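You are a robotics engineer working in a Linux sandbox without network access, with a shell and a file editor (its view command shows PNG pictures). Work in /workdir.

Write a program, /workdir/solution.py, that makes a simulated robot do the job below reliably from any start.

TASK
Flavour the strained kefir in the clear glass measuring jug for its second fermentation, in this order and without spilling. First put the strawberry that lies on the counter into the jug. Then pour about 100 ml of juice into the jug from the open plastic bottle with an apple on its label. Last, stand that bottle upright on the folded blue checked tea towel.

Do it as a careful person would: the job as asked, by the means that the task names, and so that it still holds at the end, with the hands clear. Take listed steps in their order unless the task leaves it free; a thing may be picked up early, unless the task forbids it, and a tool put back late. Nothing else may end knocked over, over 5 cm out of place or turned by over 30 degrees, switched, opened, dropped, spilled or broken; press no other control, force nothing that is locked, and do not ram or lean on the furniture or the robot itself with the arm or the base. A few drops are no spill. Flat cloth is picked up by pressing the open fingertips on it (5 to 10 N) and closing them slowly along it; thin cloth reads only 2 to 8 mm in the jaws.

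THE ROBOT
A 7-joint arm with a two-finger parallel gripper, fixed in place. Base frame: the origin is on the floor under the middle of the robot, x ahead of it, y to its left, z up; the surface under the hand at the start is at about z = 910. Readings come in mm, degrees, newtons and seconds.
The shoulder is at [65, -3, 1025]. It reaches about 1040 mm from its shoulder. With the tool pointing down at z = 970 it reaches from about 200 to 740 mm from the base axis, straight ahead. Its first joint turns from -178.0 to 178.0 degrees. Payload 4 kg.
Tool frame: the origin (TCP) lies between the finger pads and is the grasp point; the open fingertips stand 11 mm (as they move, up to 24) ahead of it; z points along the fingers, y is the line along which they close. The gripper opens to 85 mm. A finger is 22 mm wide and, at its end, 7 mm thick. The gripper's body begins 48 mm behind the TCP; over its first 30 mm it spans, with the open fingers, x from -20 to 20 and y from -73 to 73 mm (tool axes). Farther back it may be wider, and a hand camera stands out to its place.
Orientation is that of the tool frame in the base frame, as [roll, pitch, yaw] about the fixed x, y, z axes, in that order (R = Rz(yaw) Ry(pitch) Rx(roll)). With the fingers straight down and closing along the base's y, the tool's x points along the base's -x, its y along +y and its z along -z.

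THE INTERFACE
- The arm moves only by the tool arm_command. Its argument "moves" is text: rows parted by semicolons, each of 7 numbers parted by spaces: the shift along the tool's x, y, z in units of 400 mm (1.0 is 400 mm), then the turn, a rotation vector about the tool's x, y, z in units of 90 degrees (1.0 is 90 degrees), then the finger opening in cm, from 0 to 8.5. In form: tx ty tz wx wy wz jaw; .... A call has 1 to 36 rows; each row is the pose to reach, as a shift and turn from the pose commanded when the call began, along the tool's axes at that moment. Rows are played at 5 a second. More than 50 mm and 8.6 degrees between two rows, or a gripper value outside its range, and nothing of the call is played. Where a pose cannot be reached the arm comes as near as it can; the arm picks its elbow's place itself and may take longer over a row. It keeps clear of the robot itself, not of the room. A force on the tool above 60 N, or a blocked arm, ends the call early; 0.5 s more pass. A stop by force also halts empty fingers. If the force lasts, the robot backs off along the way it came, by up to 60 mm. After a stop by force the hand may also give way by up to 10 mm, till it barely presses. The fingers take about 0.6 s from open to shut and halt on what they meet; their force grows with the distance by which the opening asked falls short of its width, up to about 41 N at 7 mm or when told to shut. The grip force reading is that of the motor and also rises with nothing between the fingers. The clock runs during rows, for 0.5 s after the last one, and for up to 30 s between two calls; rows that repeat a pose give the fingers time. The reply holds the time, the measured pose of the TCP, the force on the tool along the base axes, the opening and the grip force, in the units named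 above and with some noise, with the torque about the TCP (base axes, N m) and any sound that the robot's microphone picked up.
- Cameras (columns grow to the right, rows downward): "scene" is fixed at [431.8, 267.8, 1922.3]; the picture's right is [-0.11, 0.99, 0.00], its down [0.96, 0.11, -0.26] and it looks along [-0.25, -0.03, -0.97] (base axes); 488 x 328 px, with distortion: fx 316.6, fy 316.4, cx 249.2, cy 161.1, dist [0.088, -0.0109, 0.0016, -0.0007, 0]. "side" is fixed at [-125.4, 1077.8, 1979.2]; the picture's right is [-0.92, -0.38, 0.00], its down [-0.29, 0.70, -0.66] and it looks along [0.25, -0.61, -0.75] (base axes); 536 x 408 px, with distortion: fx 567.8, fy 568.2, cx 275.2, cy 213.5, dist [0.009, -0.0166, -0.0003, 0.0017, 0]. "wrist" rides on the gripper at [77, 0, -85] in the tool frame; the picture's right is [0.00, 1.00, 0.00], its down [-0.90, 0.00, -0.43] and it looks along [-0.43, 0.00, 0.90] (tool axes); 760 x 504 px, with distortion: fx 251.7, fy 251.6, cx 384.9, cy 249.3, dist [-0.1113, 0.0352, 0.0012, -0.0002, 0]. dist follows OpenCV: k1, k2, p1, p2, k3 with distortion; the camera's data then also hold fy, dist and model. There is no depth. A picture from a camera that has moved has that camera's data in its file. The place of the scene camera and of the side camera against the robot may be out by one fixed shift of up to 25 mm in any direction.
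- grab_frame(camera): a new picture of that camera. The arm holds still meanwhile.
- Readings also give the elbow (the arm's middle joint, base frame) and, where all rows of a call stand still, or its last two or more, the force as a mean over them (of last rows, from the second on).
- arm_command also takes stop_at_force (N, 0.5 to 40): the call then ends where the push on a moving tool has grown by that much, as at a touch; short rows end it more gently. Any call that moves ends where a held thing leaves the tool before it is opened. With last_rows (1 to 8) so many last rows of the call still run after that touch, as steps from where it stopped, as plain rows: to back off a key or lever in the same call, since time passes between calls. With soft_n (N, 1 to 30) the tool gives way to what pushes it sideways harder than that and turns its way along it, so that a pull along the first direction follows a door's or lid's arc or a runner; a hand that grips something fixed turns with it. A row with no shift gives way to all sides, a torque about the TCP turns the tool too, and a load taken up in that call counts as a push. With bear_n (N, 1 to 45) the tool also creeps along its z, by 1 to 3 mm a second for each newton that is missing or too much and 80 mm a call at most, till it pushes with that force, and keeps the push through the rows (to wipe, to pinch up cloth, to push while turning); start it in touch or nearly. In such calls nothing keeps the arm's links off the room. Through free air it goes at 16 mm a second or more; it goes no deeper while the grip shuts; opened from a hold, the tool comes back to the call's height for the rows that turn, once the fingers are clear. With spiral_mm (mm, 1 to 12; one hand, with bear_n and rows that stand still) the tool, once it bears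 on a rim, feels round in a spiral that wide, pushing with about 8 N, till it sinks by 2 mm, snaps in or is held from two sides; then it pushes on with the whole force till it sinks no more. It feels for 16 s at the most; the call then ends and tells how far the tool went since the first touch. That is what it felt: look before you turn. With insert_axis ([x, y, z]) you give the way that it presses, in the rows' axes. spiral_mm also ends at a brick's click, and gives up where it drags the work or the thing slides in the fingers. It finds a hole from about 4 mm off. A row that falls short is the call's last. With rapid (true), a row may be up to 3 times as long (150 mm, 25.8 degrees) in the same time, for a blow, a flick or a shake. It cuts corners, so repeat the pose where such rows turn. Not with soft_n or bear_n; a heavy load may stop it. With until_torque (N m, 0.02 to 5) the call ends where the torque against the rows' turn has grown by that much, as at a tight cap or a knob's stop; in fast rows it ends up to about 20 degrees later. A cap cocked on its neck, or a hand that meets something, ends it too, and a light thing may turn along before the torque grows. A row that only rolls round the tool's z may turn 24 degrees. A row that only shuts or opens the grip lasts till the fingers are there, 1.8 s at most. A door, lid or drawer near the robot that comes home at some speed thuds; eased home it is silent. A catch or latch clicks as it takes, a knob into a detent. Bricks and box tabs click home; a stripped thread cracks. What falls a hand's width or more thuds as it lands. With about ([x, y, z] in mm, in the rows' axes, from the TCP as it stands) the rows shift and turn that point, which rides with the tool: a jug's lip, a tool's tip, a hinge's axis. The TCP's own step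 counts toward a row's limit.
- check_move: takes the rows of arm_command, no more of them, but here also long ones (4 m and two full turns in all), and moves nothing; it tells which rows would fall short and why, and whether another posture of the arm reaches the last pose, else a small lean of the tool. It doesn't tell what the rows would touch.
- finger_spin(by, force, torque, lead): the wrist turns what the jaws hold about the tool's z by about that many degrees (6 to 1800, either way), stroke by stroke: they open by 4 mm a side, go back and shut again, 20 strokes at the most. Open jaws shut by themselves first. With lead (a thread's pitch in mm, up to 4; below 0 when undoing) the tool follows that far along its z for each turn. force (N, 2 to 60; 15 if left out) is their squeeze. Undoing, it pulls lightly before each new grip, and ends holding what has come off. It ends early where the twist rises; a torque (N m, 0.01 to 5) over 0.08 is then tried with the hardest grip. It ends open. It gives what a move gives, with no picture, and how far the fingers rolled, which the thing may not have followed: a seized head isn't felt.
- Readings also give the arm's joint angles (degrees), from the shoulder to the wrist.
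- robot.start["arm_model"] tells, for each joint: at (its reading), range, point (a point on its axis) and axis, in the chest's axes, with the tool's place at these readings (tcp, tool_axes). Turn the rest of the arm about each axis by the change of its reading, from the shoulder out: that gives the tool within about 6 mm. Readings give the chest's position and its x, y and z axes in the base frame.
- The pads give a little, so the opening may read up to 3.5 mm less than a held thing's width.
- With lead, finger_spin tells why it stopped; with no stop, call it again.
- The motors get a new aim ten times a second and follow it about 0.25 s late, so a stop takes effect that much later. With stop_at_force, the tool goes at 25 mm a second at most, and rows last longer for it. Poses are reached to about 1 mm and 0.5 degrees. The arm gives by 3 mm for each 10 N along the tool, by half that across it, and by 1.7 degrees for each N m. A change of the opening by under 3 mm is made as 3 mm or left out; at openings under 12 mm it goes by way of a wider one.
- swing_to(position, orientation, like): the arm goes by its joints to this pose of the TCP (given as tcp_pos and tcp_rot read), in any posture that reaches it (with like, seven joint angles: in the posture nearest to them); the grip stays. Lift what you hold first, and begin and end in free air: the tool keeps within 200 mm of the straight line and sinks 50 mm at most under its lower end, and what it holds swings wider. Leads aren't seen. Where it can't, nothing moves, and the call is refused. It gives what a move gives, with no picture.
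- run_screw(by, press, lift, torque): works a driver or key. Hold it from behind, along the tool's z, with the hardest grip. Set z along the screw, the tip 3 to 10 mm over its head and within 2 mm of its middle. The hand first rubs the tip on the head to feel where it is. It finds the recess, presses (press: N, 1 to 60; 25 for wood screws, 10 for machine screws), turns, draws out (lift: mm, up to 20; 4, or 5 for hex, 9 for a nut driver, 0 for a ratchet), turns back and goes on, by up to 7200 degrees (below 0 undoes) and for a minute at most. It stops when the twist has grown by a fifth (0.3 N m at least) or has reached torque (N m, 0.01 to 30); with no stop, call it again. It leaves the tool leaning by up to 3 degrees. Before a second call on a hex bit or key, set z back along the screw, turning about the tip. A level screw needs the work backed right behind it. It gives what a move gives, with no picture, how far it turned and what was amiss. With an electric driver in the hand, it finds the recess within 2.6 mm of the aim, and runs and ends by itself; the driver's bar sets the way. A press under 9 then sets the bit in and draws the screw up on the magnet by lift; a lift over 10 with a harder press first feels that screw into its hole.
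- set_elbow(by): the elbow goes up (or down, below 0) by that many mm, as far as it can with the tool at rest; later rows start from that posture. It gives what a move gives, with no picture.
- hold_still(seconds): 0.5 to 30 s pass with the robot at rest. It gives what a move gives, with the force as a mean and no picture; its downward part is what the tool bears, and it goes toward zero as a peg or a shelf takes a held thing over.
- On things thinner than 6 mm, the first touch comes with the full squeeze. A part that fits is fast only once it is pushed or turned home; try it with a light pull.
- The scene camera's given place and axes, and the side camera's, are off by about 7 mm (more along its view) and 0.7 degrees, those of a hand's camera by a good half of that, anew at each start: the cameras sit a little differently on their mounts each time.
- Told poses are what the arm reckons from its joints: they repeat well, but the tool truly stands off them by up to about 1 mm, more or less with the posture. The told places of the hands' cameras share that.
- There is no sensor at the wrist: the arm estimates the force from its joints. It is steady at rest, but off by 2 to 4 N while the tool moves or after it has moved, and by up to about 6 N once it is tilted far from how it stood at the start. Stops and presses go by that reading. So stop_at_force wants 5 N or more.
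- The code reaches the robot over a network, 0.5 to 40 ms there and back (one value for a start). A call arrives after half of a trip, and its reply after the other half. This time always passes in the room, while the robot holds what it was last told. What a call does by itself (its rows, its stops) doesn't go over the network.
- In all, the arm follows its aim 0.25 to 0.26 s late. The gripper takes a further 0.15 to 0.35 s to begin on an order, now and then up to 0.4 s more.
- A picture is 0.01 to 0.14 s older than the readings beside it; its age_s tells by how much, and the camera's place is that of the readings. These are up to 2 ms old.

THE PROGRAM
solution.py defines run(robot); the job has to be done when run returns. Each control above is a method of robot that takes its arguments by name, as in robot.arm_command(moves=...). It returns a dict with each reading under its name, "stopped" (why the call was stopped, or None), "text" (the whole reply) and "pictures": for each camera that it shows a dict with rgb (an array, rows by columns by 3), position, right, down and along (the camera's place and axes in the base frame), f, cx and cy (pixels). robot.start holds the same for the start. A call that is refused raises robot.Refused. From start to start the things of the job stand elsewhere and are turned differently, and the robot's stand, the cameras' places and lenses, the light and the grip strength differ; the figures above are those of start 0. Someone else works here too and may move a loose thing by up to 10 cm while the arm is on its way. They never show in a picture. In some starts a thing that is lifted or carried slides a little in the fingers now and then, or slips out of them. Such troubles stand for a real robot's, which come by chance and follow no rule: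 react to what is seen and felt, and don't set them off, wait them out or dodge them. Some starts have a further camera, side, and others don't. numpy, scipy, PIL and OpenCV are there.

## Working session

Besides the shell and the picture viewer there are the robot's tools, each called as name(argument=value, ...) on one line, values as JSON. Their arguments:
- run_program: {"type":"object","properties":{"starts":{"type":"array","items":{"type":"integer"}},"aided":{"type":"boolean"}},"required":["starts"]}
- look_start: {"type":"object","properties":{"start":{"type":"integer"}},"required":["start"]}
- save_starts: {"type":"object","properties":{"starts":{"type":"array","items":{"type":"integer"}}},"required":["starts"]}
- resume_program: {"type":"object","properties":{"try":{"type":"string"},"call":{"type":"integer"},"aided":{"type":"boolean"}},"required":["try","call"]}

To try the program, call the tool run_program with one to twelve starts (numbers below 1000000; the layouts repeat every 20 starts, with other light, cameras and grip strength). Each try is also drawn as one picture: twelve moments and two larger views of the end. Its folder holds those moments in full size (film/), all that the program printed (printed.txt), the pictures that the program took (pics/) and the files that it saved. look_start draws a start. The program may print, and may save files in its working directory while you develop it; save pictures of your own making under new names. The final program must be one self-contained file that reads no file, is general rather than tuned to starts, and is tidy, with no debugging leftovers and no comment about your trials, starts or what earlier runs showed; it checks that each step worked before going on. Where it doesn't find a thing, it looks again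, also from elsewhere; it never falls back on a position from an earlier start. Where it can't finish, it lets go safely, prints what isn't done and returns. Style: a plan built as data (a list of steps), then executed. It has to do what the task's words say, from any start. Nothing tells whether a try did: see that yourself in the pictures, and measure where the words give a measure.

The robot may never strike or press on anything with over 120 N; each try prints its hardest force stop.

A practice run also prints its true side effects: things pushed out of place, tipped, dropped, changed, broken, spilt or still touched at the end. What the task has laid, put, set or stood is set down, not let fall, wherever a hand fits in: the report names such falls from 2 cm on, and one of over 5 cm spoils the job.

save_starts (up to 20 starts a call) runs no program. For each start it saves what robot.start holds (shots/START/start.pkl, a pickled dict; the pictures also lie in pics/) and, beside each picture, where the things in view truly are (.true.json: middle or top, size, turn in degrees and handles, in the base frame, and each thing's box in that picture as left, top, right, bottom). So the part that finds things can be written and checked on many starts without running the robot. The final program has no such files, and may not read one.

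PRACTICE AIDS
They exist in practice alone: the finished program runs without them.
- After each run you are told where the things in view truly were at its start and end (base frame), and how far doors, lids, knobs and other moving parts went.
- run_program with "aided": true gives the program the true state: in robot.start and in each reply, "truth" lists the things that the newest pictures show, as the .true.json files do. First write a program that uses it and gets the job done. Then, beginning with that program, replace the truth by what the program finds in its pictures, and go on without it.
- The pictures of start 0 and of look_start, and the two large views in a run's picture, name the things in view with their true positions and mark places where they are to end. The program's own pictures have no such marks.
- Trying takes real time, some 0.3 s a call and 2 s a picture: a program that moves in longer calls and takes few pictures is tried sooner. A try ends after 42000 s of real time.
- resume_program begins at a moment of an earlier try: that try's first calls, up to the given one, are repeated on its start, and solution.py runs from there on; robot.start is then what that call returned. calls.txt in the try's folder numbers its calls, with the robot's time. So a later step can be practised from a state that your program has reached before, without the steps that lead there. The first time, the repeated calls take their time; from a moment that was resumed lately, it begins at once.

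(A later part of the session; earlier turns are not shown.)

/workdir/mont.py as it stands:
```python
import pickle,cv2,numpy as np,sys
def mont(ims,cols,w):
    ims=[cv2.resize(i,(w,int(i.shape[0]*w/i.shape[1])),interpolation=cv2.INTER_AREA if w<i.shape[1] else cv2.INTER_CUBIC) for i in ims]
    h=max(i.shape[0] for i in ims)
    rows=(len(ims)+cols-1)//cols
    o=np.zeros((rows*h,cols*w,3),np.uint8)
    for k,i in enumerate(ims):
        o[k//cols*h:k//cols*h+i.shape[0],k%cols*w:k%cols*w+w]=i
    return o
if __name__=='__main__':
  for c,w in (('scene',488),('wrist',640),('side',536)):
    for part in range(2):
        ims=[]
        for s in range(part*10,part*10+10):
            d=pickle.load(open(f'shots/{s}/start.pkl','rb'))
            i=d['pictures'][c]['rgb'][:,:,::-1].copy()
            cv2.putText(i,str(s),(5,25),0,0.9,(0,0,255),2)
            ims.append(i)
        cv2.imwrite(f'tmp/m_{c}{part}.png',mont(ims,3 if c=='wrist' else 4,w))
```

View /workdir/tmp/m_scene0.png

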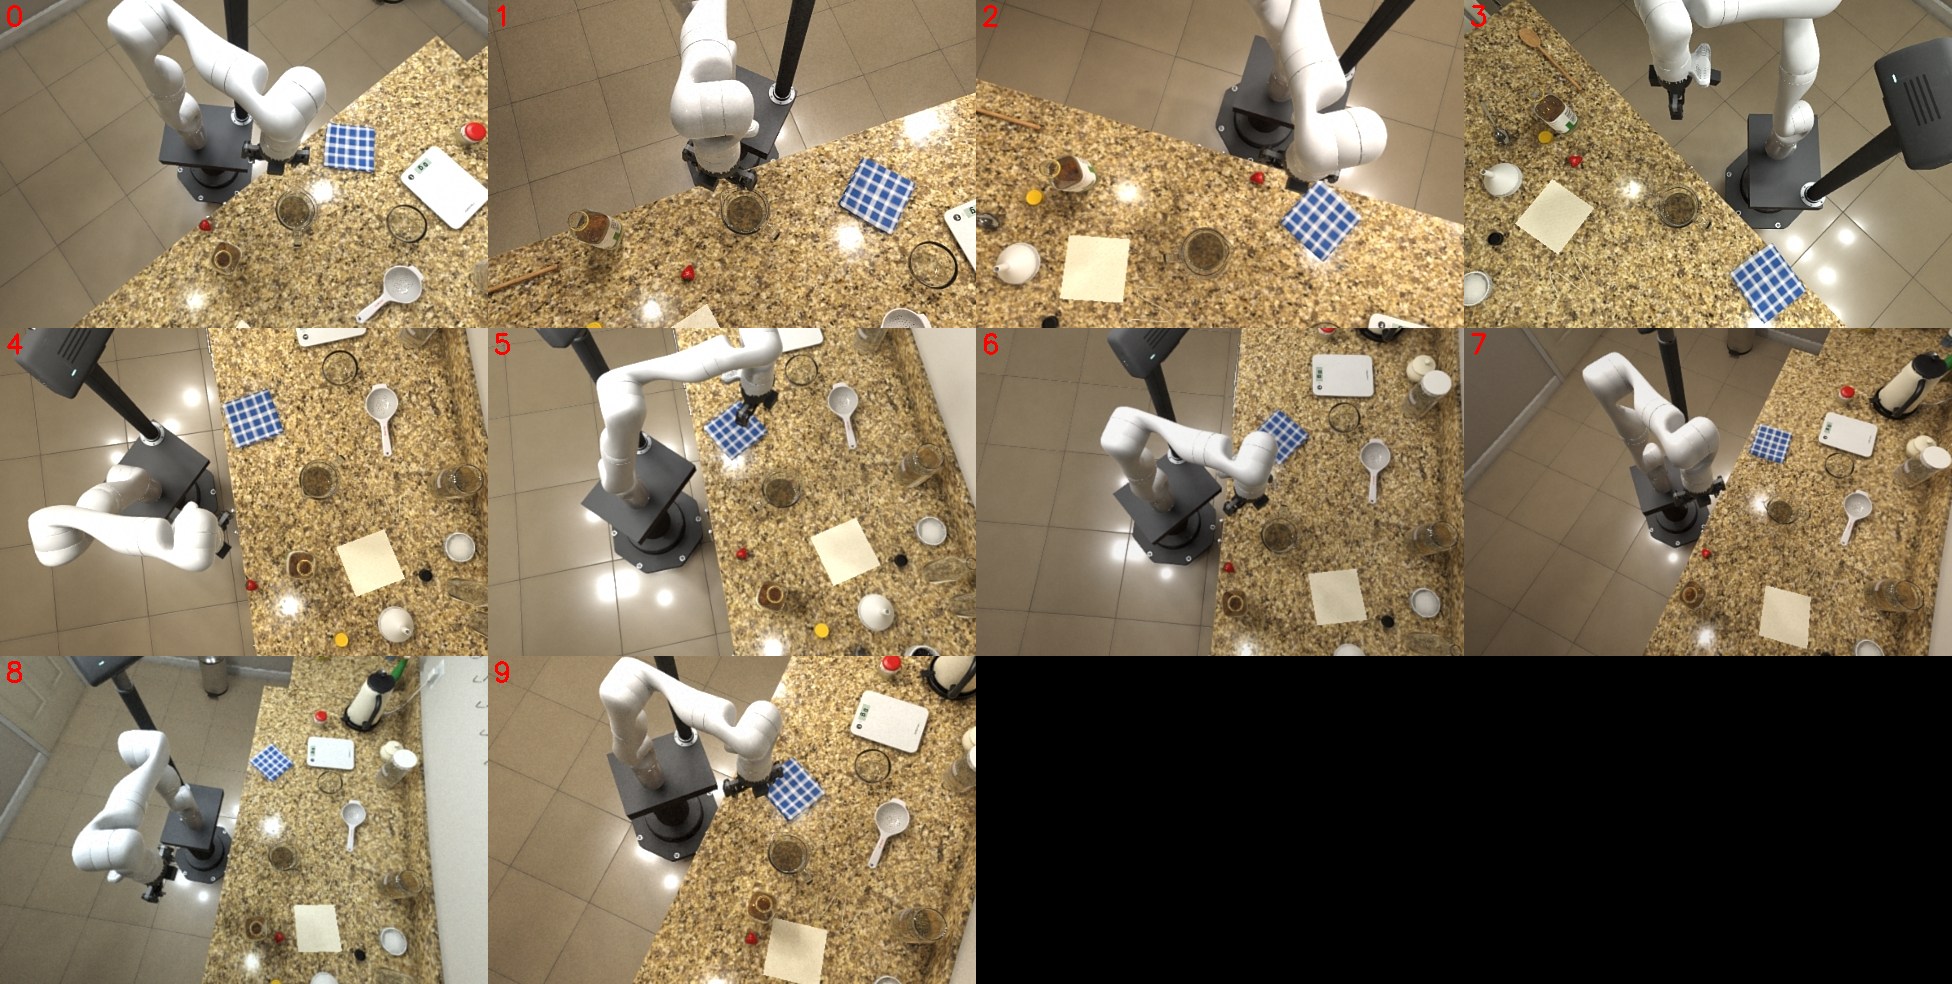

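View /workdir/tmp/m_scene1.png

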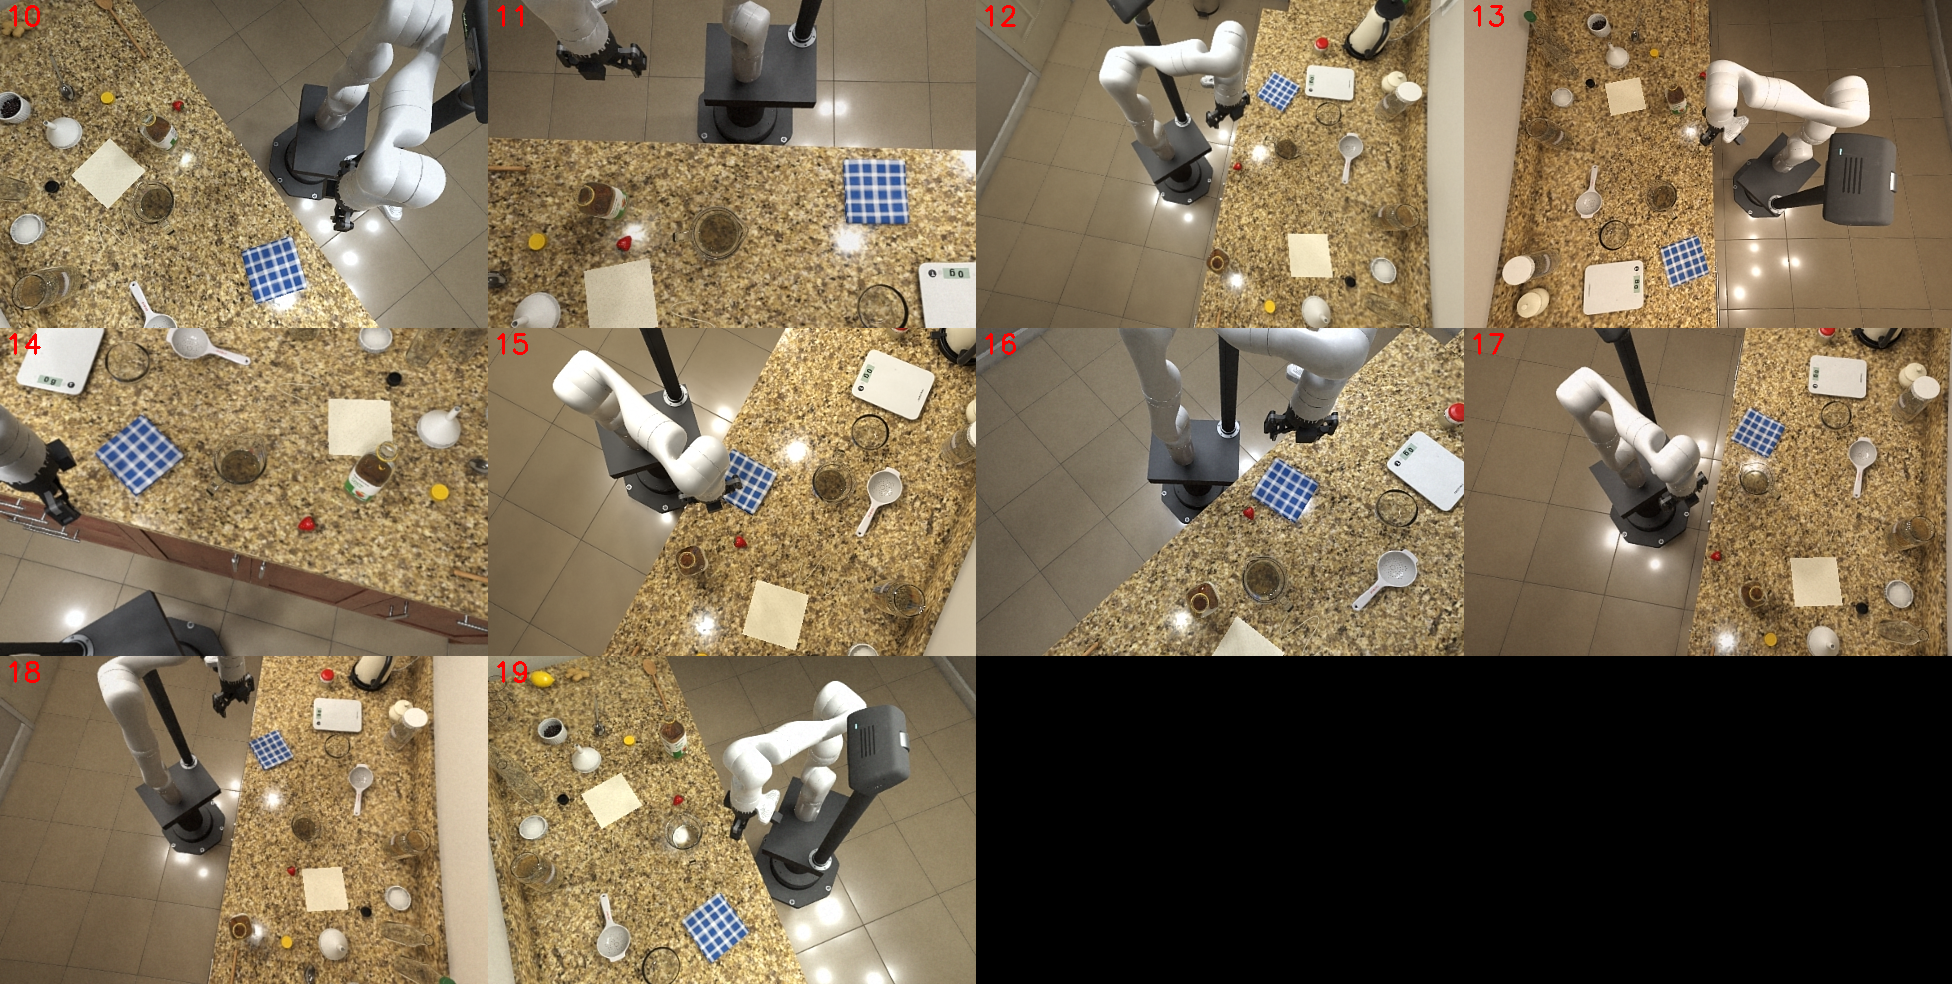

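View /workdir/tmp/m_wrist0.png

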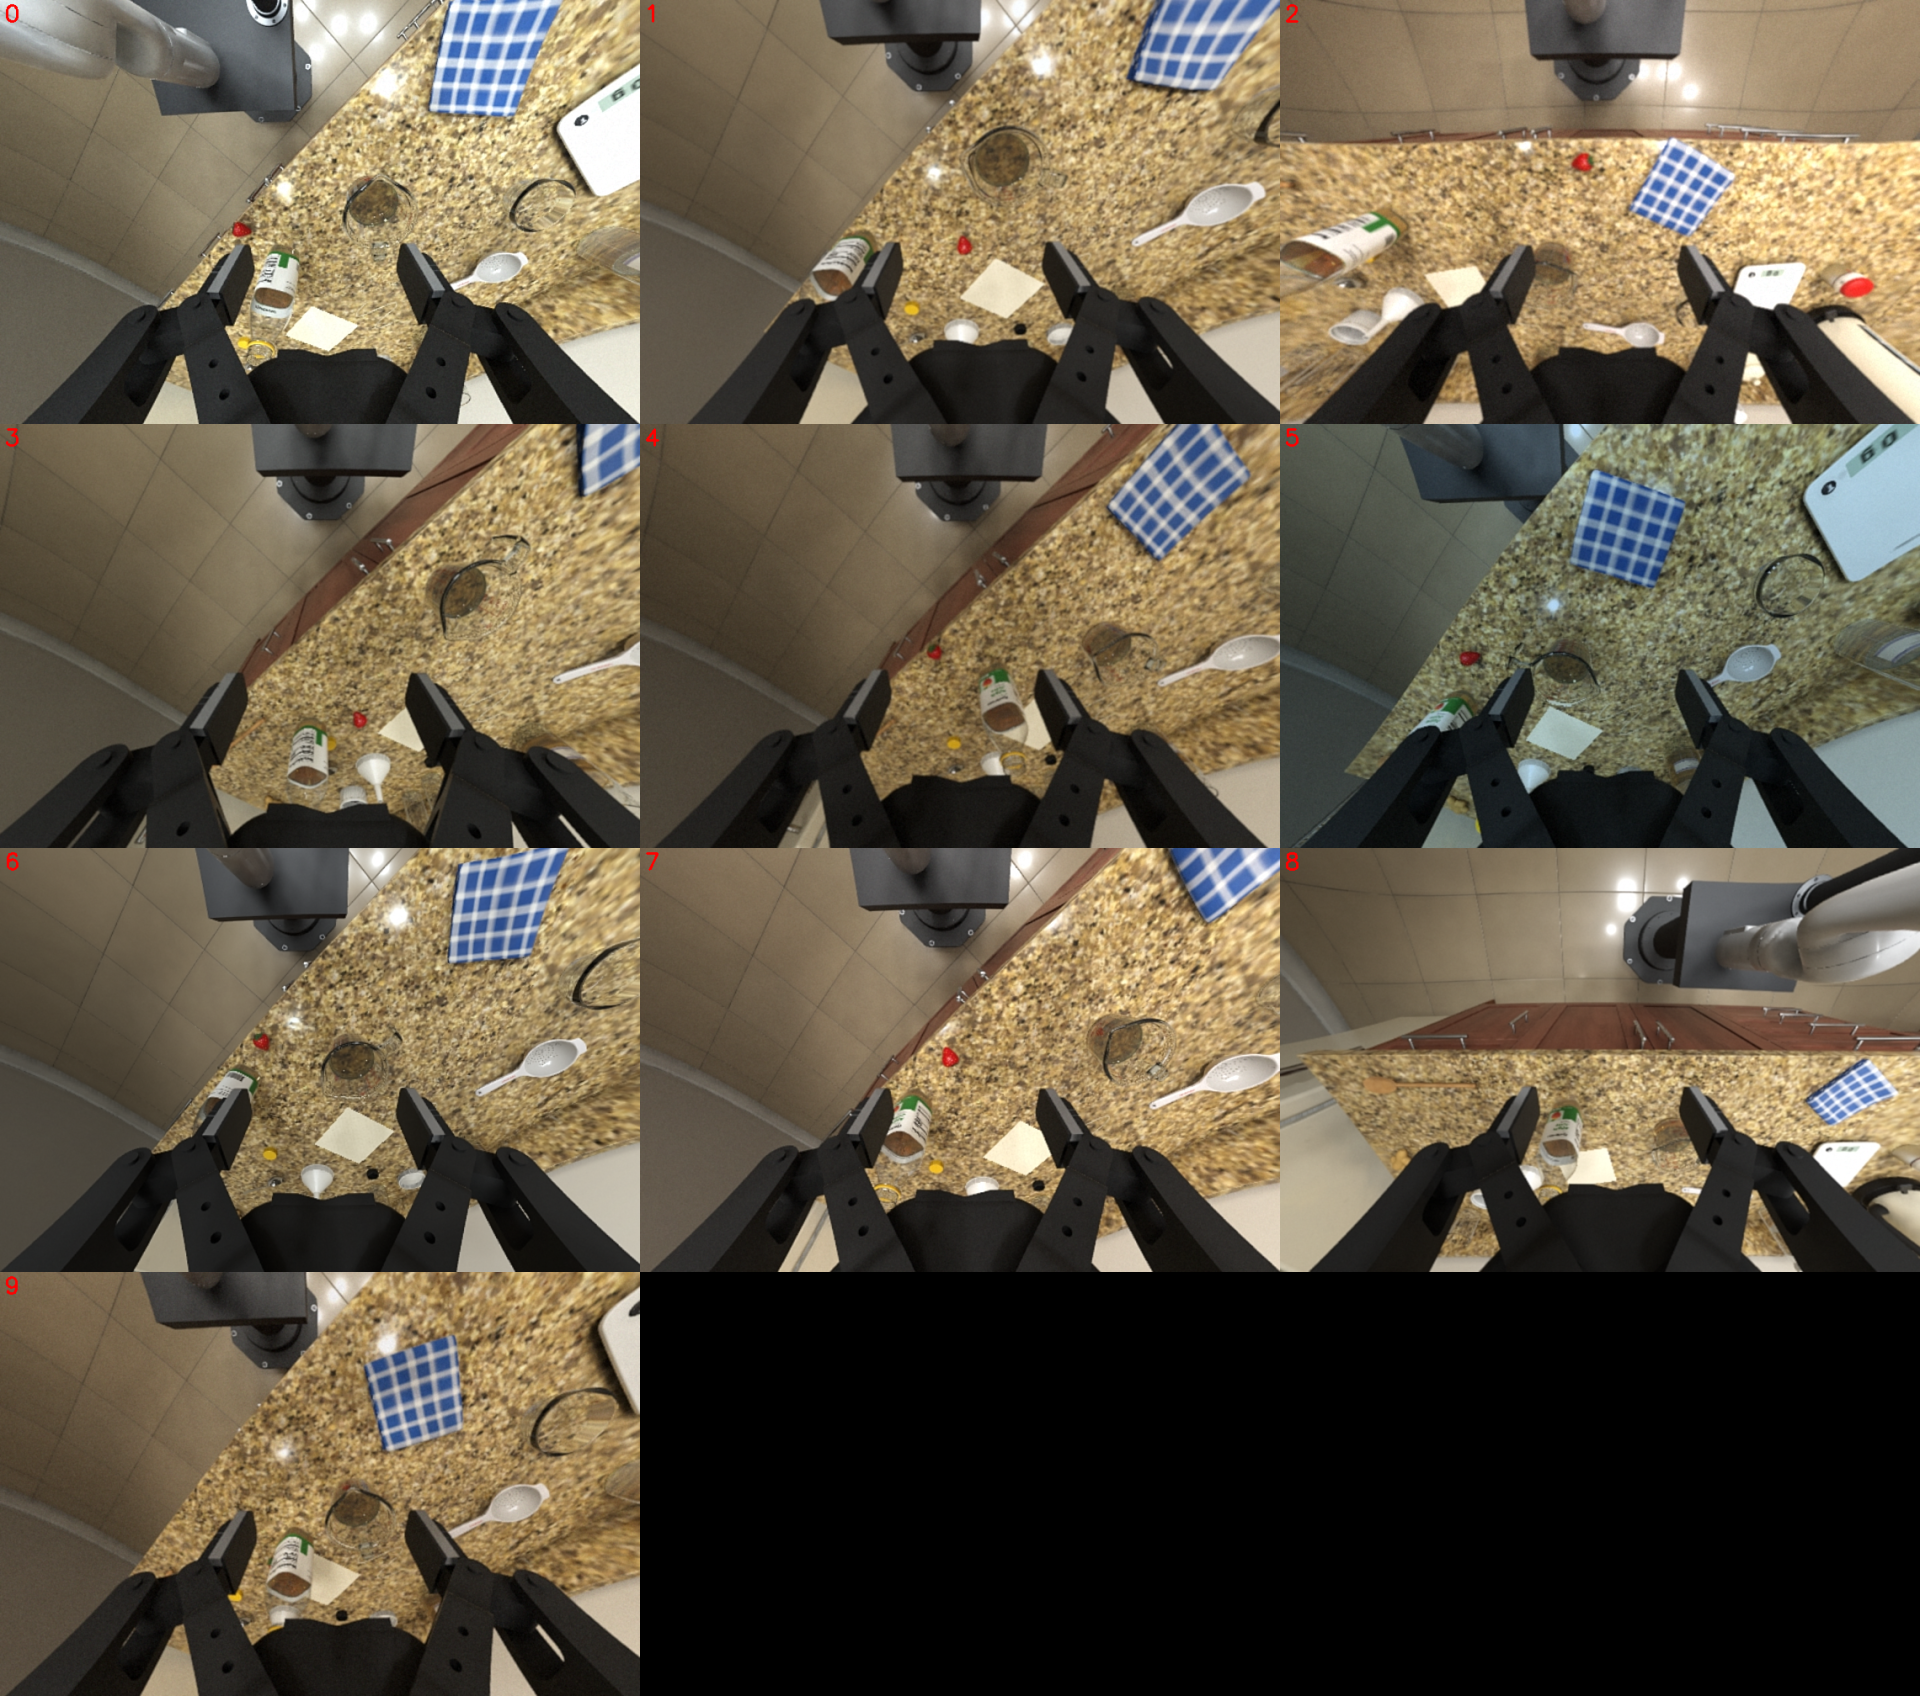

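View /workdir/tmp/m_side0.png

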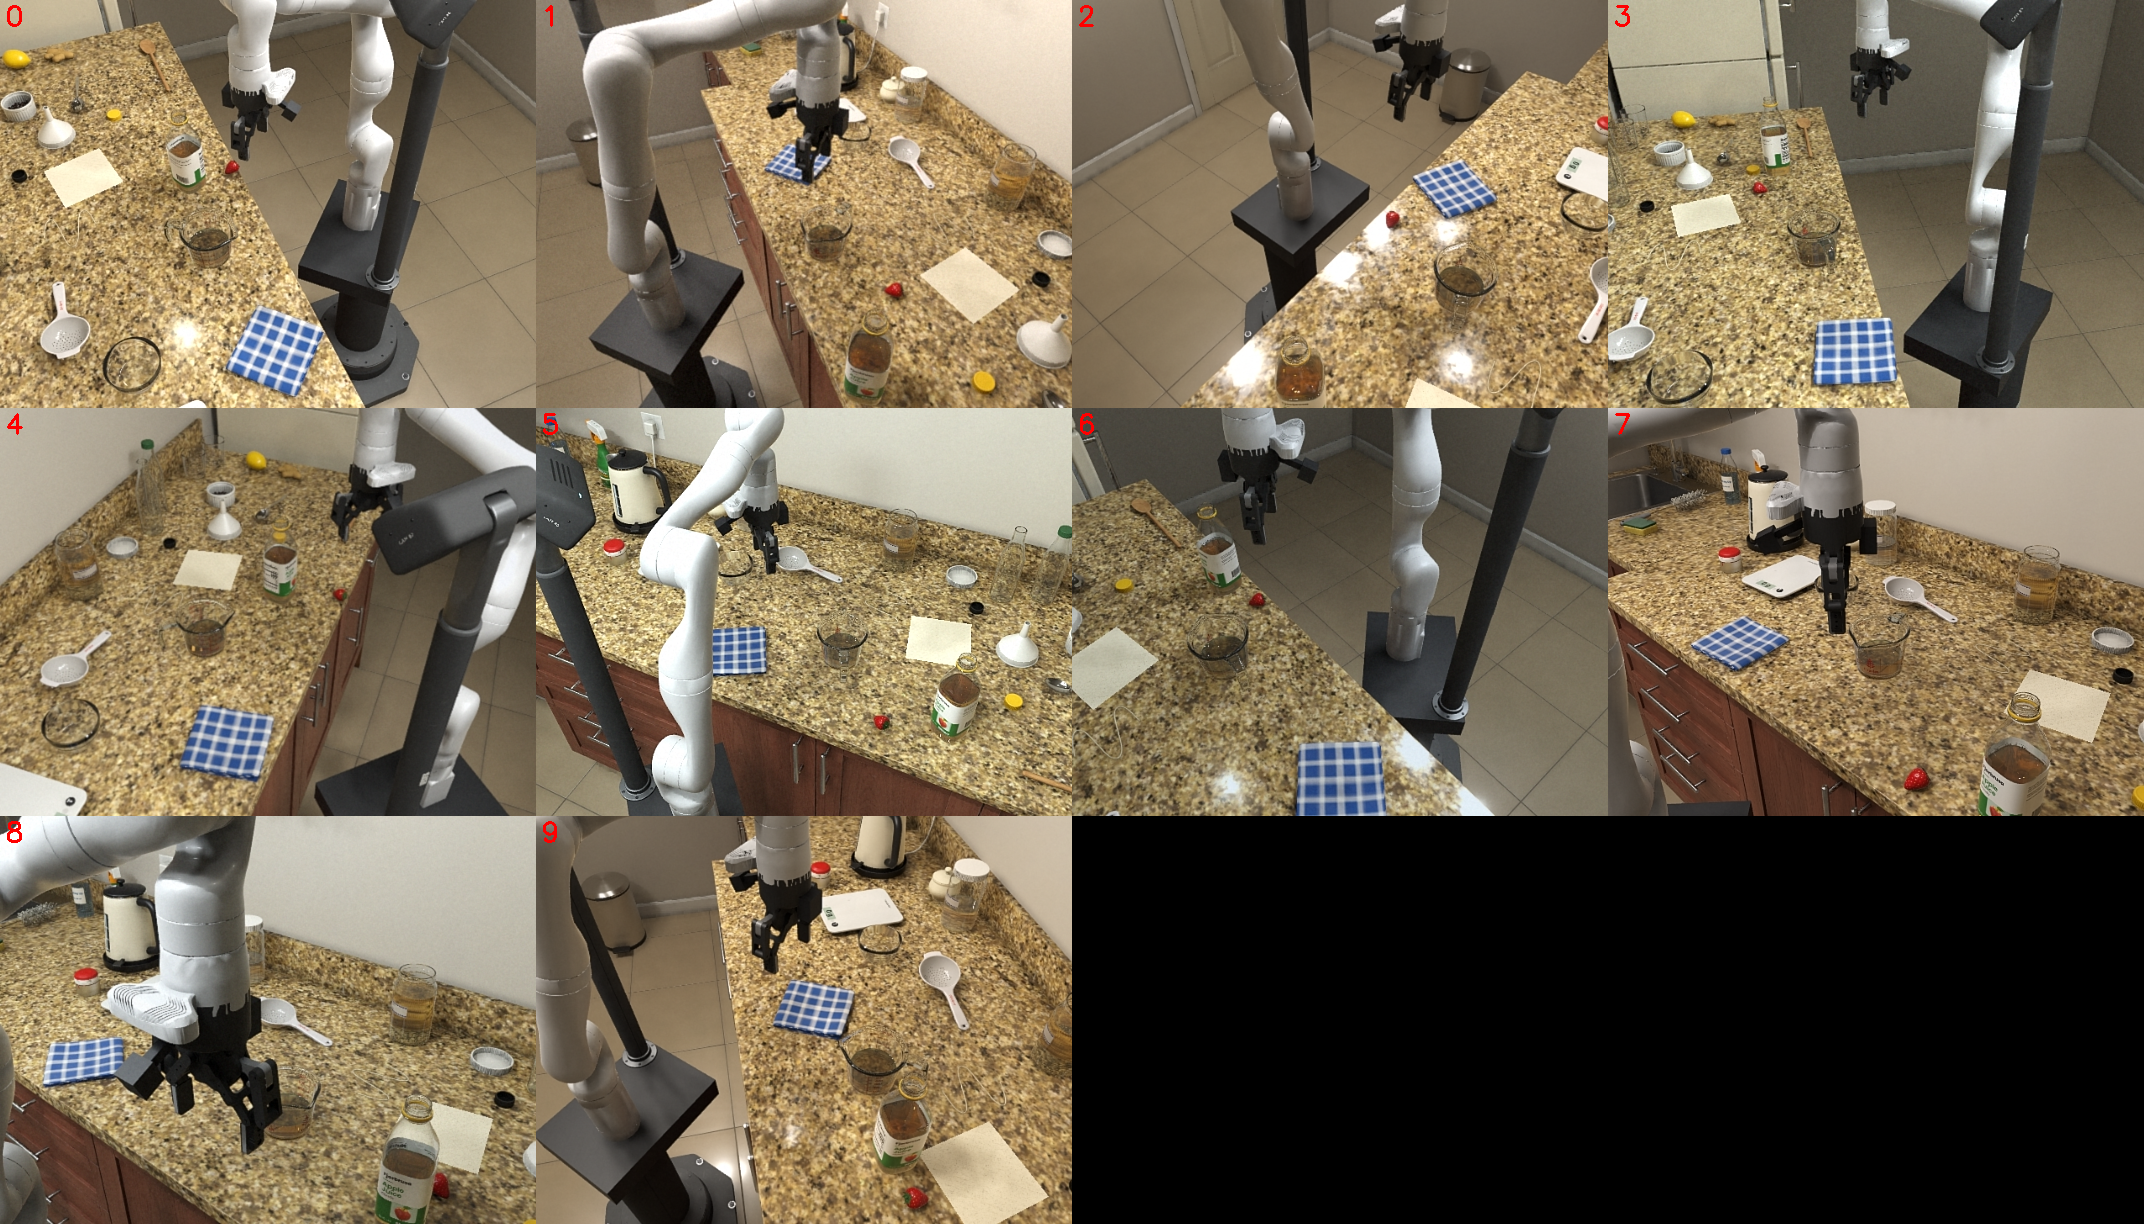

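```bash
cd /workdir
cat > base.py <<'E'
import numpy as np, cv2
from scipy.spatial.transform import Rotation as Rot
from scipy.optimize import least_squares

def unit(v):
    v=np.asarray(v,float); return v/np.linalg.norm(v)
def rot(axis,deg):
    return Rot.from_rotvec(unit(axis)*np.radians(deg)).as_matrix()
def rpy2R(r): return Rot.from_euler('xyz',r,degrees=True).as_matrix()
def R2rpy(R):
    import warnings
    with warnings.catch_warnings():
        warnings.simplefilter('ignore')
        return Rot.from_matrix(R).as_euler('xyz',degrees=True)
def frame(z,x):
    z=unit(z); x=unit(np.asarray(x,float)-z*np.dot(x,z)); return np.column_stack([x,np.cross(z,x),z])
class Arm:
    def __init__(s,start):
        m=start['arm_model']; o=np.array(start['chest position'],float); C=np.array(start['chest axes'],float).T
        s.q0=np.array(m['at']); s.lim=np.array(m['range'])
        s.pt=np.array(m['point'])@C.T+o; s.ax=np.array([unit(C@np.array(a)) for a in m['axis']])
        s.tcp=C@np.array(m['tcp'])+o; s.R=C@np.array(m['tool_axes']).T
    def fk(s,q):
        R=np.eye(3); t=np.zeros(3); P=[];A=[]
        for i in range(7):
            P.append(R@s.pt[i]+t); A.append(R@s.ax[i])
            Ri=cv2.Rodrigues(s.ax[i]*np.radians(q[i]-s.q0[i]))[0]
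            t=t+R@(s.pt[i]-Ri@s.pt[i]); R=R@Ri
        return R@s.tcp+t,R@s.R,np.array(P),np.array(A)
    def ik(s,p,R,q,it=60,margin=3):
        q=np.array(q,float)
        lo,hi=s.lim[:,0]+margin,s.lim[:,1]-margin
        for k in range(it):
            pp,RR,P,A=s.fk(q)
            e=np.r_[p-pp,300*cv2.Rodrigues(R@RR.T)[0].ravel()]
            n=np.linalg.norm(e)
            if n<0.3: return q
            J=np.vstack([np.cross(A,pp-P).T,300*A.T])
            e=e*min(1,120/n)
            free=np.ones(7,bool)
            for _ in range(3):
                Jf=J*free
                dq=np.degrees(Jf.T@np.linalg.solve(Jf@Jf.T+100*np.eye(6),e))
                bad=((q+dq>hi)&(dq>0)|(q+dq<lo)&(dq<0))&free
                if not bad.any(): break
                free&=~bad
            q=np.clip(q+dq,lo,hi)
        return None
E
python3 - <<'E'
import pickle,numpy as np
from base import *
np.set_printoptions(precision=1,suppress=True)
ds=[pickle.load(open(f'shots/{s}/start.pkl','rb')) for s in range(20)]
a=Arm(ds[0])
for d in ds:
    p,R,P,A=a.fk(d['joint angles']); print(p-d['tcp_pos'],np.degrees(Rot.from_matrix(R@rpy2R(d['tcp_rot']).T).as_rotvec()))
print(a.fk(np.zeros(7)))
E
```

```text
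[-0.8 -0.6 -0.1] [-0.1  0.1 -0. ]
[-0.1 -0.2 -0.3] [-0.   0.1 -0. ]
[-0.3 -0.5 -0. ] [-0.   0.1  0.1]
[-0.3 -0.7 -0. ] [-0.1  0.1 -0. ]
[-0.  -0.8 -0.1] [-0.   0.  -0.2]
[-0.  -0.1  0.1] [-0.  0.  0.]
[-0.1 -0.5 -0.5] [-0.1  0.1 -0. ]
[-0.3 -0.1 -0.5] [-0.1  0.1  0. ]
[-0.2 -0.3  0. ] [-0.1  0.   0. ]
[-0.2 -0.4  0.2] [ 0.  0. -0.]
[ 0.3 -0.1  0.1] [-0. -0. -0.]
[ 0.6  0.2 -0.2] [0. 0. 0.]
[-0.1 -0.1 -0.5] [-0.1  0.1  0. ]
[-0.2 -0.4  0.1] [ 0. -0. -0.]
[ 0.9 -0.  -0.1] [ 0.  -0.  -0.1]
[ 0.6 -0.4 -0.3] [-0.   0.  -0.1]
[-0.1 -0.5  0.1] [ 0.   0.  -0.1]
[ 0.1  0.2 -0.1] [ 0.  -0.1  0.1]
[-0.2 -0.3 -0.4] [-0.   0.   0.1]
[-0.4 -0.3 -0.1] [-0.   0.1  0. ]
(array([  60. ,    1.2, 2069.4]), array([[-1., -0.,  0.],
       [ 0., -1., -0.],
       [ 0., -0.,  1.]]), array([[  59.9,   -0.1,  896.4],
       [  59.9,   -5.5, 1024.8],
       [  59.9,  -11.9, 1235.2],
       [  59.9,   -5.5, 1445.6],
       [  60. ,    0.9, 1654. ],
       [  60. ,    1. , 1759.9],
       [  60. ,    1.2, 1927.3]]), array([[ 0.,  0.,  1.],
       [ 0.,  1.,  0.],
       [-0.,  0., -1.],
       [ 0.,  1.,  0.],
       [-0., -0., -1.],
       [ 0.,  1.,  0.],
       [-0.,  0., -1.]]))
```

```bash
cd /workdir; cat > bot.py <<'E'
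class Bot:
    def __init__(s,robot):
        s.r=robot; s.last=robot.start; s.arm=Arm(robot.start)
        s.p=np.array(robot.start['tcp_pos'],float); s.R=rpy2R(robot.start['tcp_rot']); s.jaw=85.
        s.truth={t['name']:t for t in robot.start.get('truth',[])} if isinstance(robot.start.get('truth',[]),list) else {}
    def note(s,rep,tag=''):
        s.last=rep
        print(tag,'|',rep['text'].replace('\n','; ')[:600], '| pics',list(rep.get('pictures',{})),'| stopped',rep['stopped'])
        return rep
    def sync(s):
        s.p=np.array(s.last['tcp_pos'],float); s.R=rpy2R(s.last['tcp_rot'])
    def play(s,poses,tag='',**kw):
        rep=None
        for i in range(0,len(poses),36):
            rows=[]
            for p,R,j in poses[i:i+36]:
                t=s.R.T@(p-s.p)/400; w=Rot.from_matrix(s.R.T@R).as_rotvec(degrees=True)/90
                rows.append(' '.join('%.5f'%v for v in [*t,*w])+' %.2f'%(j/10))
            rep=s.note(s.r.arm_command(moves='; '.join(rows),**kw),tag)
            s.p,s.R,s.jaw=p,R,j
            if rep['stopped']: s.sync(); break
        return rep
    def line(s,p,R=None,jaw=None,step=40,turn=7,frm=None):
        p0,R0=(s.p,s.R) if frm is None else frm
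        R=R0 if R is None else R; jaw=s.jaw if jaw is None else jaw; p=np.array(p,float)
        w=Rot.from_matrix(R0.T@R).as_rotvec()
        n=int(max(1,np.ceil(np.linalg.norm(p-p0)/step),np.ceil(np.degrees(np.linalg.norm(w))/turn)))
        return [(p0+(p-p0)*k/n,R0@Rot.from_rotvec(w*k/n).as_matrix(),jaw) for k in range(1,n+1)]
    def move(s,p,R=None,jaw=None,step=40,turn=7,tag='move',**kw):
        return s.play(s.line(p,R,jaw,step,turn),tag,**kw)
    def swing(s,p,R,like=None):
        kw={} if like is None else {'like':[float(v) for v in like]}
        s.note(s.r.swing_to(position=[float(v) for v in p],orientation=[float(v) for v in R2rpy(R)],**kw),'swing')
        s.p,s.R=np.array(p,float),R
    def grab(s,cam='wrist'):
        rep=s.r.grab_frame(camera=cam); return rep['pictures'][cam]
CAM=np.array([77.,0,-85]); CAMZ=unit([-0.43,0,0.903])
def look_pose(target,dist,az,el,flip=False):
    d=np.array([np.cos(np.radians(az))*np.cos(np.radians(el)),np.sin(np.radians(az))*np.cos(np.radians(el)),-np.sin(np.radians(el))])
    side=np.array([-np.sin(np.radians(az)),np.cos(np.radians(az)),0])
    y=side if flip else -side
    Rc=np.column_stack([np.cross(y,d),y,d])
    Rt=Rc@np.column_stack([np.cross([0,1,0],CAMZ),[0,1,0],CAMZ]).T
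    return np.array(target)-d*dist-Rt@CAM,Rt
E
cat > exp1.py <<'E'
def run(robot):
    print(robot.start.keys()); print(robot.start['truth'])
    b=Bot(robot)
    T=robot.start['truth']
    if isinstance(T,dict): T=T.get('things',T)
    T={t['name']:t for t in T}
    bo=np.array(T['apple juice bottle']['centre']); ju=np.array(T['glass measuring jug']['centre']); st=np.array(T['strawberry']['centre'])
    D=frame([0,0,-1],[-1,0,0])
    b.move([ju[0]+40,ju[1],1200],D); b.grab()
    b.move([ju[0]+20,ju[1],1100],D); b.grab()
    b.move([ju[0]+20,ju[1],1030],D); b.grab(); b.grab('side')
    b.move([ju[0]+20,ju[1],1250],D)
    b.move([bo[0]+40,bo[1],1250],D); b.grab()
    b.move([bo[0]+60,bo[1],1190],D); b.grab()
    b.move([bo[0]-100,bo[1],1200],D); b.grab()
    b.move([bo[0]-150,bo[1],1200],D)
    b.move([bo[0]-150,bo[1],1080],D); b.grab()
    az=0
    b.move([bo[0]-130,bo[1],1050],rot([0,1,0],-35)@D); b.grab(); b.grab('side')
    print(robot.hold_still(seconds=1))
E
cat base.py bot.py exp1.py > solution.py
```

```text
(no output)
```

run_program(starts=[1], aided=true)

```text
start 1: the program ran to its end; ended at 14 s after 21 calls; force stops 0; side effects: none; picture: runs/002_start1/film.png
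truly, at the start (base frame, mm): strawberry middle [600.0, 177.0, 925.0], turned 17.0 degrees; glass measuring jug middle [412.0, 259.0, 958.0], turned 77.0 degrees; apple juice bottle middle [604.0, -57.0, 1026.0], turned 8.0 degrees; folded tea towel middle [202.0, 540.0, 918.0], turned 85.0 degrees
truly, at the end (base frame, mm): strawberry middle [600.0, 177.0, 925.0], turned 17.0 degrees; glass measuring jug middle [412.0, 259.0, 958.0], turned 77.0 degrees; apple juice bottle middle [604.0, -57.0, 1026.0], turned 8.0 degrees; folded tea towel middle [202.0, 540.0, 918.0], turned 85.0 degrees
0.0, 1.0, 0.0], [0.0, 0.0, 1.0]] | pics [] | stopped None
move | clock: 11.3; tcp_pos: [296.9, 179.9, 1072.0]; tcp_rot: [179.7, 0.6, -179.9]; wrist_force: [-0.2, 0.5, 0.0]; moment: [-0.01, 0.07, -0.08]; gripper_width: 85.1; grip_force: 0.0; joint angles: [22.7, -1.6, -13.9, 103.2, -0.3, 77.7, 143.6]; elbow: [50.0, -10.1, 1445.1]; joints allow a turn about the tool's z of: [320.0, -30.0]; chest position: [0.1, -0.1, 1024.8]; chest axes: [[1.0, 0.0, 0.0], [0.0, 1.0, 0.0], [0.0, 0.0, 1.0]] | pics [] | stopped None
move | clock: 12.9; tcp_pos: [316.9, 180.2, 1042.5]; tcp_rot: [179.6, 35.8, 179.8]; wrist_force: [-1.7, -0.1, -1.1]; moment: [-0.05, -0.18, -0.07]; gripper_width: 85.1; grip_force: 0.1; joint angles: [22.1, -14.0, -33.8, 127.9, 30.0, 46.6, 105.8]; elbow: [-35.0, -46.1, 1432.1]; joints allow a turn about the tool's z of: [110.0, -80.0]; chest position: [0.1, -0.1, 1024.8]; chest axes: [[1.0, 0.0, 0.0], [0.0, 1.0, 0.0], [0.0, 0.0, 1.0]] | pics [] | stopped None
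{'stopped': None, 'text': 'clock: 14.4\ntcp_pos: [316.9, 179.8, 1042.4]\ntcp_rot: [179.6, 35.7, 179.7]\nwrist_force: [-1.6, -0.2, -0.9]\nmean force: [-1.56, -0.28, -0.78]\nmoment: [-0.05, -0.17, -0.06]\ngripper_width: 85.1\ngrip_force: 0.0\njoint angles: [22.1, -14.0, -33.7, 127.9, 29.9, 46.6, 105.9]\nelbow: [-35.0, -46.1, 1432.1]\nchest position: [0.1, -0.1, 1024.8]\nchest axes: [[1.0, 0.0, 0.0], [0.0, 1.0, 0.0], [0.0, 0.0, 1.0]]', 'clock': 14.4, 'tcp_pos': [316.9, 179.8, 1042.4], 'tcp_rot': [179.6, 35.7, 179.7], 'wrist_force': [-1.6, -0.2, -0.9], 'mean force': [-1.56, -0.28, -0.78], 'moment': [-0.05, -0.17, -0.06], 'gripper_width': 85.1, 'grip_force': 0.0, 'joint angles': [22.1, -14.0, -33.7, 127.9, 29.9, 46.6, 105.9], 'elbow': [-35.0, -46.1, 1432.1], 'chest position': [0.1, -0.1, 1024.8], 'chest axes': [[1.0, 0.0, 0.0], [0.0, 1.0, 0.0], [0.0, 0.0, 1.0]], 'truth': [{'name': 'strawberry', 'centre': [600.0, 177.0, 925.0], 'size': [39.0, 34.0, 29.0], 'yaw': 17.0, 'tilt': 0, 'foot_top_z': [910.0, 939.0]}, {'name': 'glass measuring jug', 'centre': [412.0, 259.0, 958.0], 'size': [181.0, 124.0, 96.0], 'yaw': 77.0, 'tilt': 0, 'foot_top_z': [910.0, 1006.0], 'handles': [[432.0, 342.0, 964.0]]}, {'name': 'apple juice bottle', 'centre': [604.0, -57.0, 1026.0], 'size': [74.0, 74.0, 233.0], 'yaw': 8.0, 'tilt': 0, 'foot_top_z': [910.0, 1143.0]}, {'name': 'folded tea towel', 'centre': [202.0, 540.0, 918.0], 'size': [158.0, 164.0, 17.0], 'yaw': 85.0, 'tilt': 0, 'foot_top_z': [909.0, 927.0]}], 'pictures': {}}
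```

```bash
cd /workdir; ls runs runs/002_start1 runs/002_start1/pics; cut -c1-420 runs/002_start1/printed.txt | head -30; cat runs/002_start1/calls.txt | cut -c1-200
```

```text
runs:
002_start1

runs/002_start1:
calls.txt
film
film.png
pics
printed.txt
solution.py

runs/002_start1/pics:
000_scene.json
000_scene.png
000_side.json
000_side.png
000_wrist.json
000_wrist.png
002_wrist.json
002_wrist.png
004_wrist.json
004_wrist.png
006_wrist.json
006_wrist.png
007_side.json
007_side.png
011_wrist.json
011_wrist.png
013_wrist.json
013_wrist.png
015_wrist.json
015_wrist.png
019_wrist.json
019_wrist.png
021_wrist.json
021_wrist.png
022_side.json
022_side.png
dict_keys(['stopped', 'text', 'clock', 'tcp_pos', 'tcp_rot', 'wrist_force', 'moment', 'gripper_width', 'grip_force', 'joint angles', 'elbow', 'chest position', 'chest axes', 'truth', 'pictures', 'arm_model'])
[{'name': 'strawberry', 'centre': [600.0, 177.0, 925.0], 'size': [39.0, 34.0, 29.0], 'yaw': 17.0, 'tilt': 0, 'foot_top_z': [910.0, 939.0]}, {'name': 'glass measuring jug', 'centre': [412.0, 259.0, 958.0], 'size': [181.0, 124.0, 96.0], 'yaw': 77.0, 'tilt': 0, 'foot_top_z': [910.0, 1006.0], 'handles': [[432.0, 342.0, 964.0]]}, {'name': 'apple juice bottle', 'centre': [604.0, -57.0, 1026.0], 'size': [74.0, 74.0, 233.0],
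move | clock: 1.3; tcp_pos: [452.2, 259.4, 1199.7]; tcp_rot: [180.0, -0.1, -179.9]; wrist_force: [-1.0, -0.8, -0.7]; moment: [0.2, -0.16, -0.07]; gripper_width: 85.1; grip_force: 0.1; joint angles: [22.5, 25.9, -23.2, 46.4, 10.4, 109.4, 140.1]; elbow: [230.0, 64.0, 1403.8]; joints allow a turn about the tool's z of: [340.0, -40.0]; chest position: [0.1, -0.1, 1024.8]; chest axes: [[1.0, 0.0, 0.0], [0.0, 1.0, 0.0], [0
move | clock: 2.4; tcp_pos: [431.8, 258.8, 1099.8]; tcp_rot: [180.0, 0.0, -179.9]; wrist_force: [-0.6, -0.5, -0.3]; moment: [0.15, 0.02, 0.06]; gripper_width: 85.1; grip_force: 0.1; joint angles: [18.9, 21.1, -24.5, 72.4, 8.6, 88.2, 137.9]; elbow: [203.2, 42.9, 1417.9]; joints allow a turn about the tool's z of: [360.0, -40.0]; chest position: [0.1, -0.1, 1024.8]; chest axes: [[1.0, 0.0, 0.0], [0.0, 1.0, 0.0], [0.0, 
move | clock: 3.3; tcp_pos: [431.5, 259.0, 1030.2]; tcp_rot: [180.0, -0.1, -180.0]; wrist_force: [0.3, 0.6, -0.1]; moment: [-0.13, 0.1, -0.01]; gripper_width: 85.1; grip_force: 0.0; joint angles: [18.2, 22.8, -24.6, 83.1, 9.5, 76.2, 136.7]; elbow: [213.9, 45.0, 1414.0]; joints allow a turn about the tool's z of: [360.0, -80.0]; chest position: [0.1, -0.1, 1024.8]; chest axes: [[1.0, 0.0, 0.0], [0.0, 1.0, 0.0], [0.0, 
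move | clock: 5.6; tcp_pos: [431.7, 258.3, 1244.4]; tcp_rot: [179.9, 0.0, -179.9]; wrist_force: [-1.8, 0.2, -0.6]; moment: [0.02, -0.19, -0.07]; gripper_width: 85.1; grip_force: 0.0; joint angles: [31.4, 24.8, -7.4, 37.6, 3.4, 117.8, 143.5]; elbow: [213.0, 87.0, 1406.9]; out of reach, approached as far as the arm can: row 6 (row 6: joint 6 at its end (1 is at the shoulder); short by 6.0 mm and 0.0 degrees); joints al
move | clock: 6.8; tcp_pos: [484.3, 178.5, 1244.1]; tcp_rot: [179.6, 0.5, -179.8]; wrist_force: [-0.5, 1.0, -0.9]; moment: [-0.07, 0.01, -0.05]; gripper_width: 85.1; grip_force: 0.0; joint angles: [19.9, 25.6, -6.3, 36.1, 2.9, 117.7, 155.9]; elbow: [232.0, 57.1, 1403.9]; out of reach, approached as far as the arm can: row 3 (row 3: joint 6 at its end (1 is at the shoulder); short by 18.0 mm and 1.0 degrees); joints a
move | clock: 7.7; tcp_pos: [505.3, 178.4, 1184.5]; tcp_rot: [179.7, 0.6, -179.9]; wrist_force: [0.0, 0.3, 0.2]; moment: [0.03, 0.13, 0.09]; gripper_width: 85.1; grip_force: 0.0; joint angles: [18.1, 24.7, -6.9, 49.5, 2.9, 105.3, 156.5]; elbow: [227.9, 49.0, 1406.9]; joints allow a turn about the tool's z of: [360.0, -20.0]; chest position: [0.0, -0.1, 1024.8]; chest axes: [[1.0, 0.0, 0.0001], [0.0, 1.0, 0.0], [-0.00
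move | clock: 9.3; tcp_pos: [344.5, 178.7, 1192.4]; tcp_rot: [179.6, 0.8, -179.9]; wrist_force: [0.6, 0.2, -0.5]; moment: [0.08, 0.17, 0.01]; gripper_width: 85.1; grip_force: 0.1; joint angles: [21.5, 3.4, -11.5, 76.2, 0.8, 99.6, 147.3]; elbow: [84.0, 3.9, 1445.0]; joints allow a turn about the tool's z of: [320.0, -30.0]; chest position: [0.1, -0.1, 1024.8]; chest axes: [[1.0, 0.0, 0.0], [0.0, 1.0, 0.0], [0.0, 0.0, 
move | clock: 10.2; tcp_pos: [295.1, 179.1, 1192.0]; tcp_rot: [179.6, 0.8, -179.9]; wrist_force: [-0.4, -0.6, 0.3]; moment: [0.27, -0.03, 0.0]; gripper_width: 85.1; grip_force: 0.1; joint angles: [23.0, -2.2, -13.4, 81.9, -0.3, 99.4, 143.7]; elbow: [45.8, -11.9, 1445.2]; joints allow a turn about the tool's z of: [320.0, -30.0]; chest position: [0.1, -0.1, 1024.8]; chest axes: [[1.0, 0.0, 0.0], [0.0, 1.0, 0.0], [0.0,
move | clock: 11.3; tcp_pos: [296.9, 179.9, 1072.0]; tcp_rot: [179.7, 0.6, -179.9]; wrist_force: [-0.2, 0.5, 0.0]; moment: [-0.01, 0.07, -0.08]; gripper_width: 85.1; grip_force: 0.0; joint angles: [22.7, -1.6, -13.9, 103.2, -0.3, 77.7, 143.6]; elbow: [50.0, -10.1, 1445.1]; joints allow a turn about the tool's z of: [320.0, -30.0]; chest position: [0.1, -0.1, 1024.8]; chest axes: [[1.0, 0.0, 0.0], [0.0, 1.0, 0.0], [0.
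move | clock: 12.9; tcp_pos: [316.9, 180.2, 1042.5]; tcp_rot: [179.6, 35.8, 179.8]; wrist_force: [-1.7, -0.1, -1.1]; moment: [-0.05, -0.18, -0.07]; gripper_width: 85.1; grip_force: 0.1; joint angles: [22.1, -14.0, -33.8, 127.9, 30.0, 46.6, 105.8]; elbow: [-35.0, -46.1, 1432.1]; joints allow a turn about the tool's z of: [110.0, -80.0]; chest position: [0.1, -0.1, 1024.8]; chest axes: [[1.0, 0.0, 0.0], [0.0, 1.0, 0.0]
{'stopped': None, 'text': 'clock: 14.4\ntcp_pos: [316.9, 179.8, 1042.4]\ntcp_rot: [179.6, 35.7, 179.7]\nwrist_force: [-1.6, -0.2, -0.9]\nmean force: [-1.56, -0.28, -0.78]\nmoment: [-0.05, -0.17, -0.06]\ngripper_width: 85.1\ngrip_force: 0.0\njoint angles: [22.1, -14.0, -33.7, 127.9, 29.9, 46.6, 105.9]\nelbow: [-35.0, -46.1, 1432.1]\nchest position: [0.1, -0.1, 1024.8]\nchest axes: [[1.0, 0.0, 0.0], [0.0, 1.0, 0.0], [0
1 1.3 s arm_command
2 1.3 s grab_frame
3 2.4 s arm_command
4 2.4 s grab_frame
5 3.3 s arm_command
6 3.3 s grab_frame
7 3.3 s grab_frame
8 5.6 s arm_command
9 6.8 s arm_command
10 6.8 s grab_frame
11 7.7 s arm_command
12 7.7 s grab_frame
13 9.3 s arm_command
14 9.3 s grab_frame
15 10.2 s arm_command
16 11.3 s arm_command
17 11.3 s grab_frame
18 12.9 s arm_command
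19 12.9 s grab_frame
20 12.9 s grab_frame
21 14.4 s hold_still
```

```bash
cd /workdir; cat > mm.py <<'E'
import sys,cv2
from mont import mont
# usage: mm.py out cols width files...
ims=[]
for f in sys.argv[4:]:
    i=cv2.imread(f); cv2.putText(i,f.split('/')[-1][:-4],(5,20),0,0.6,(0,0,255),2); ims.append(i)
cv2.imwrite(sys.argv[1],mont(ims,int(sys.argv[2]),int(sys.argv[3])))
E
P=runs/002_start1/pics; python3 mm.py tmp/a.png 2 760 $P/002_wrist.png $P/004_wrist.png $P/006_wrist.png $P/021_wrist.png
```

```text
(no output)
```

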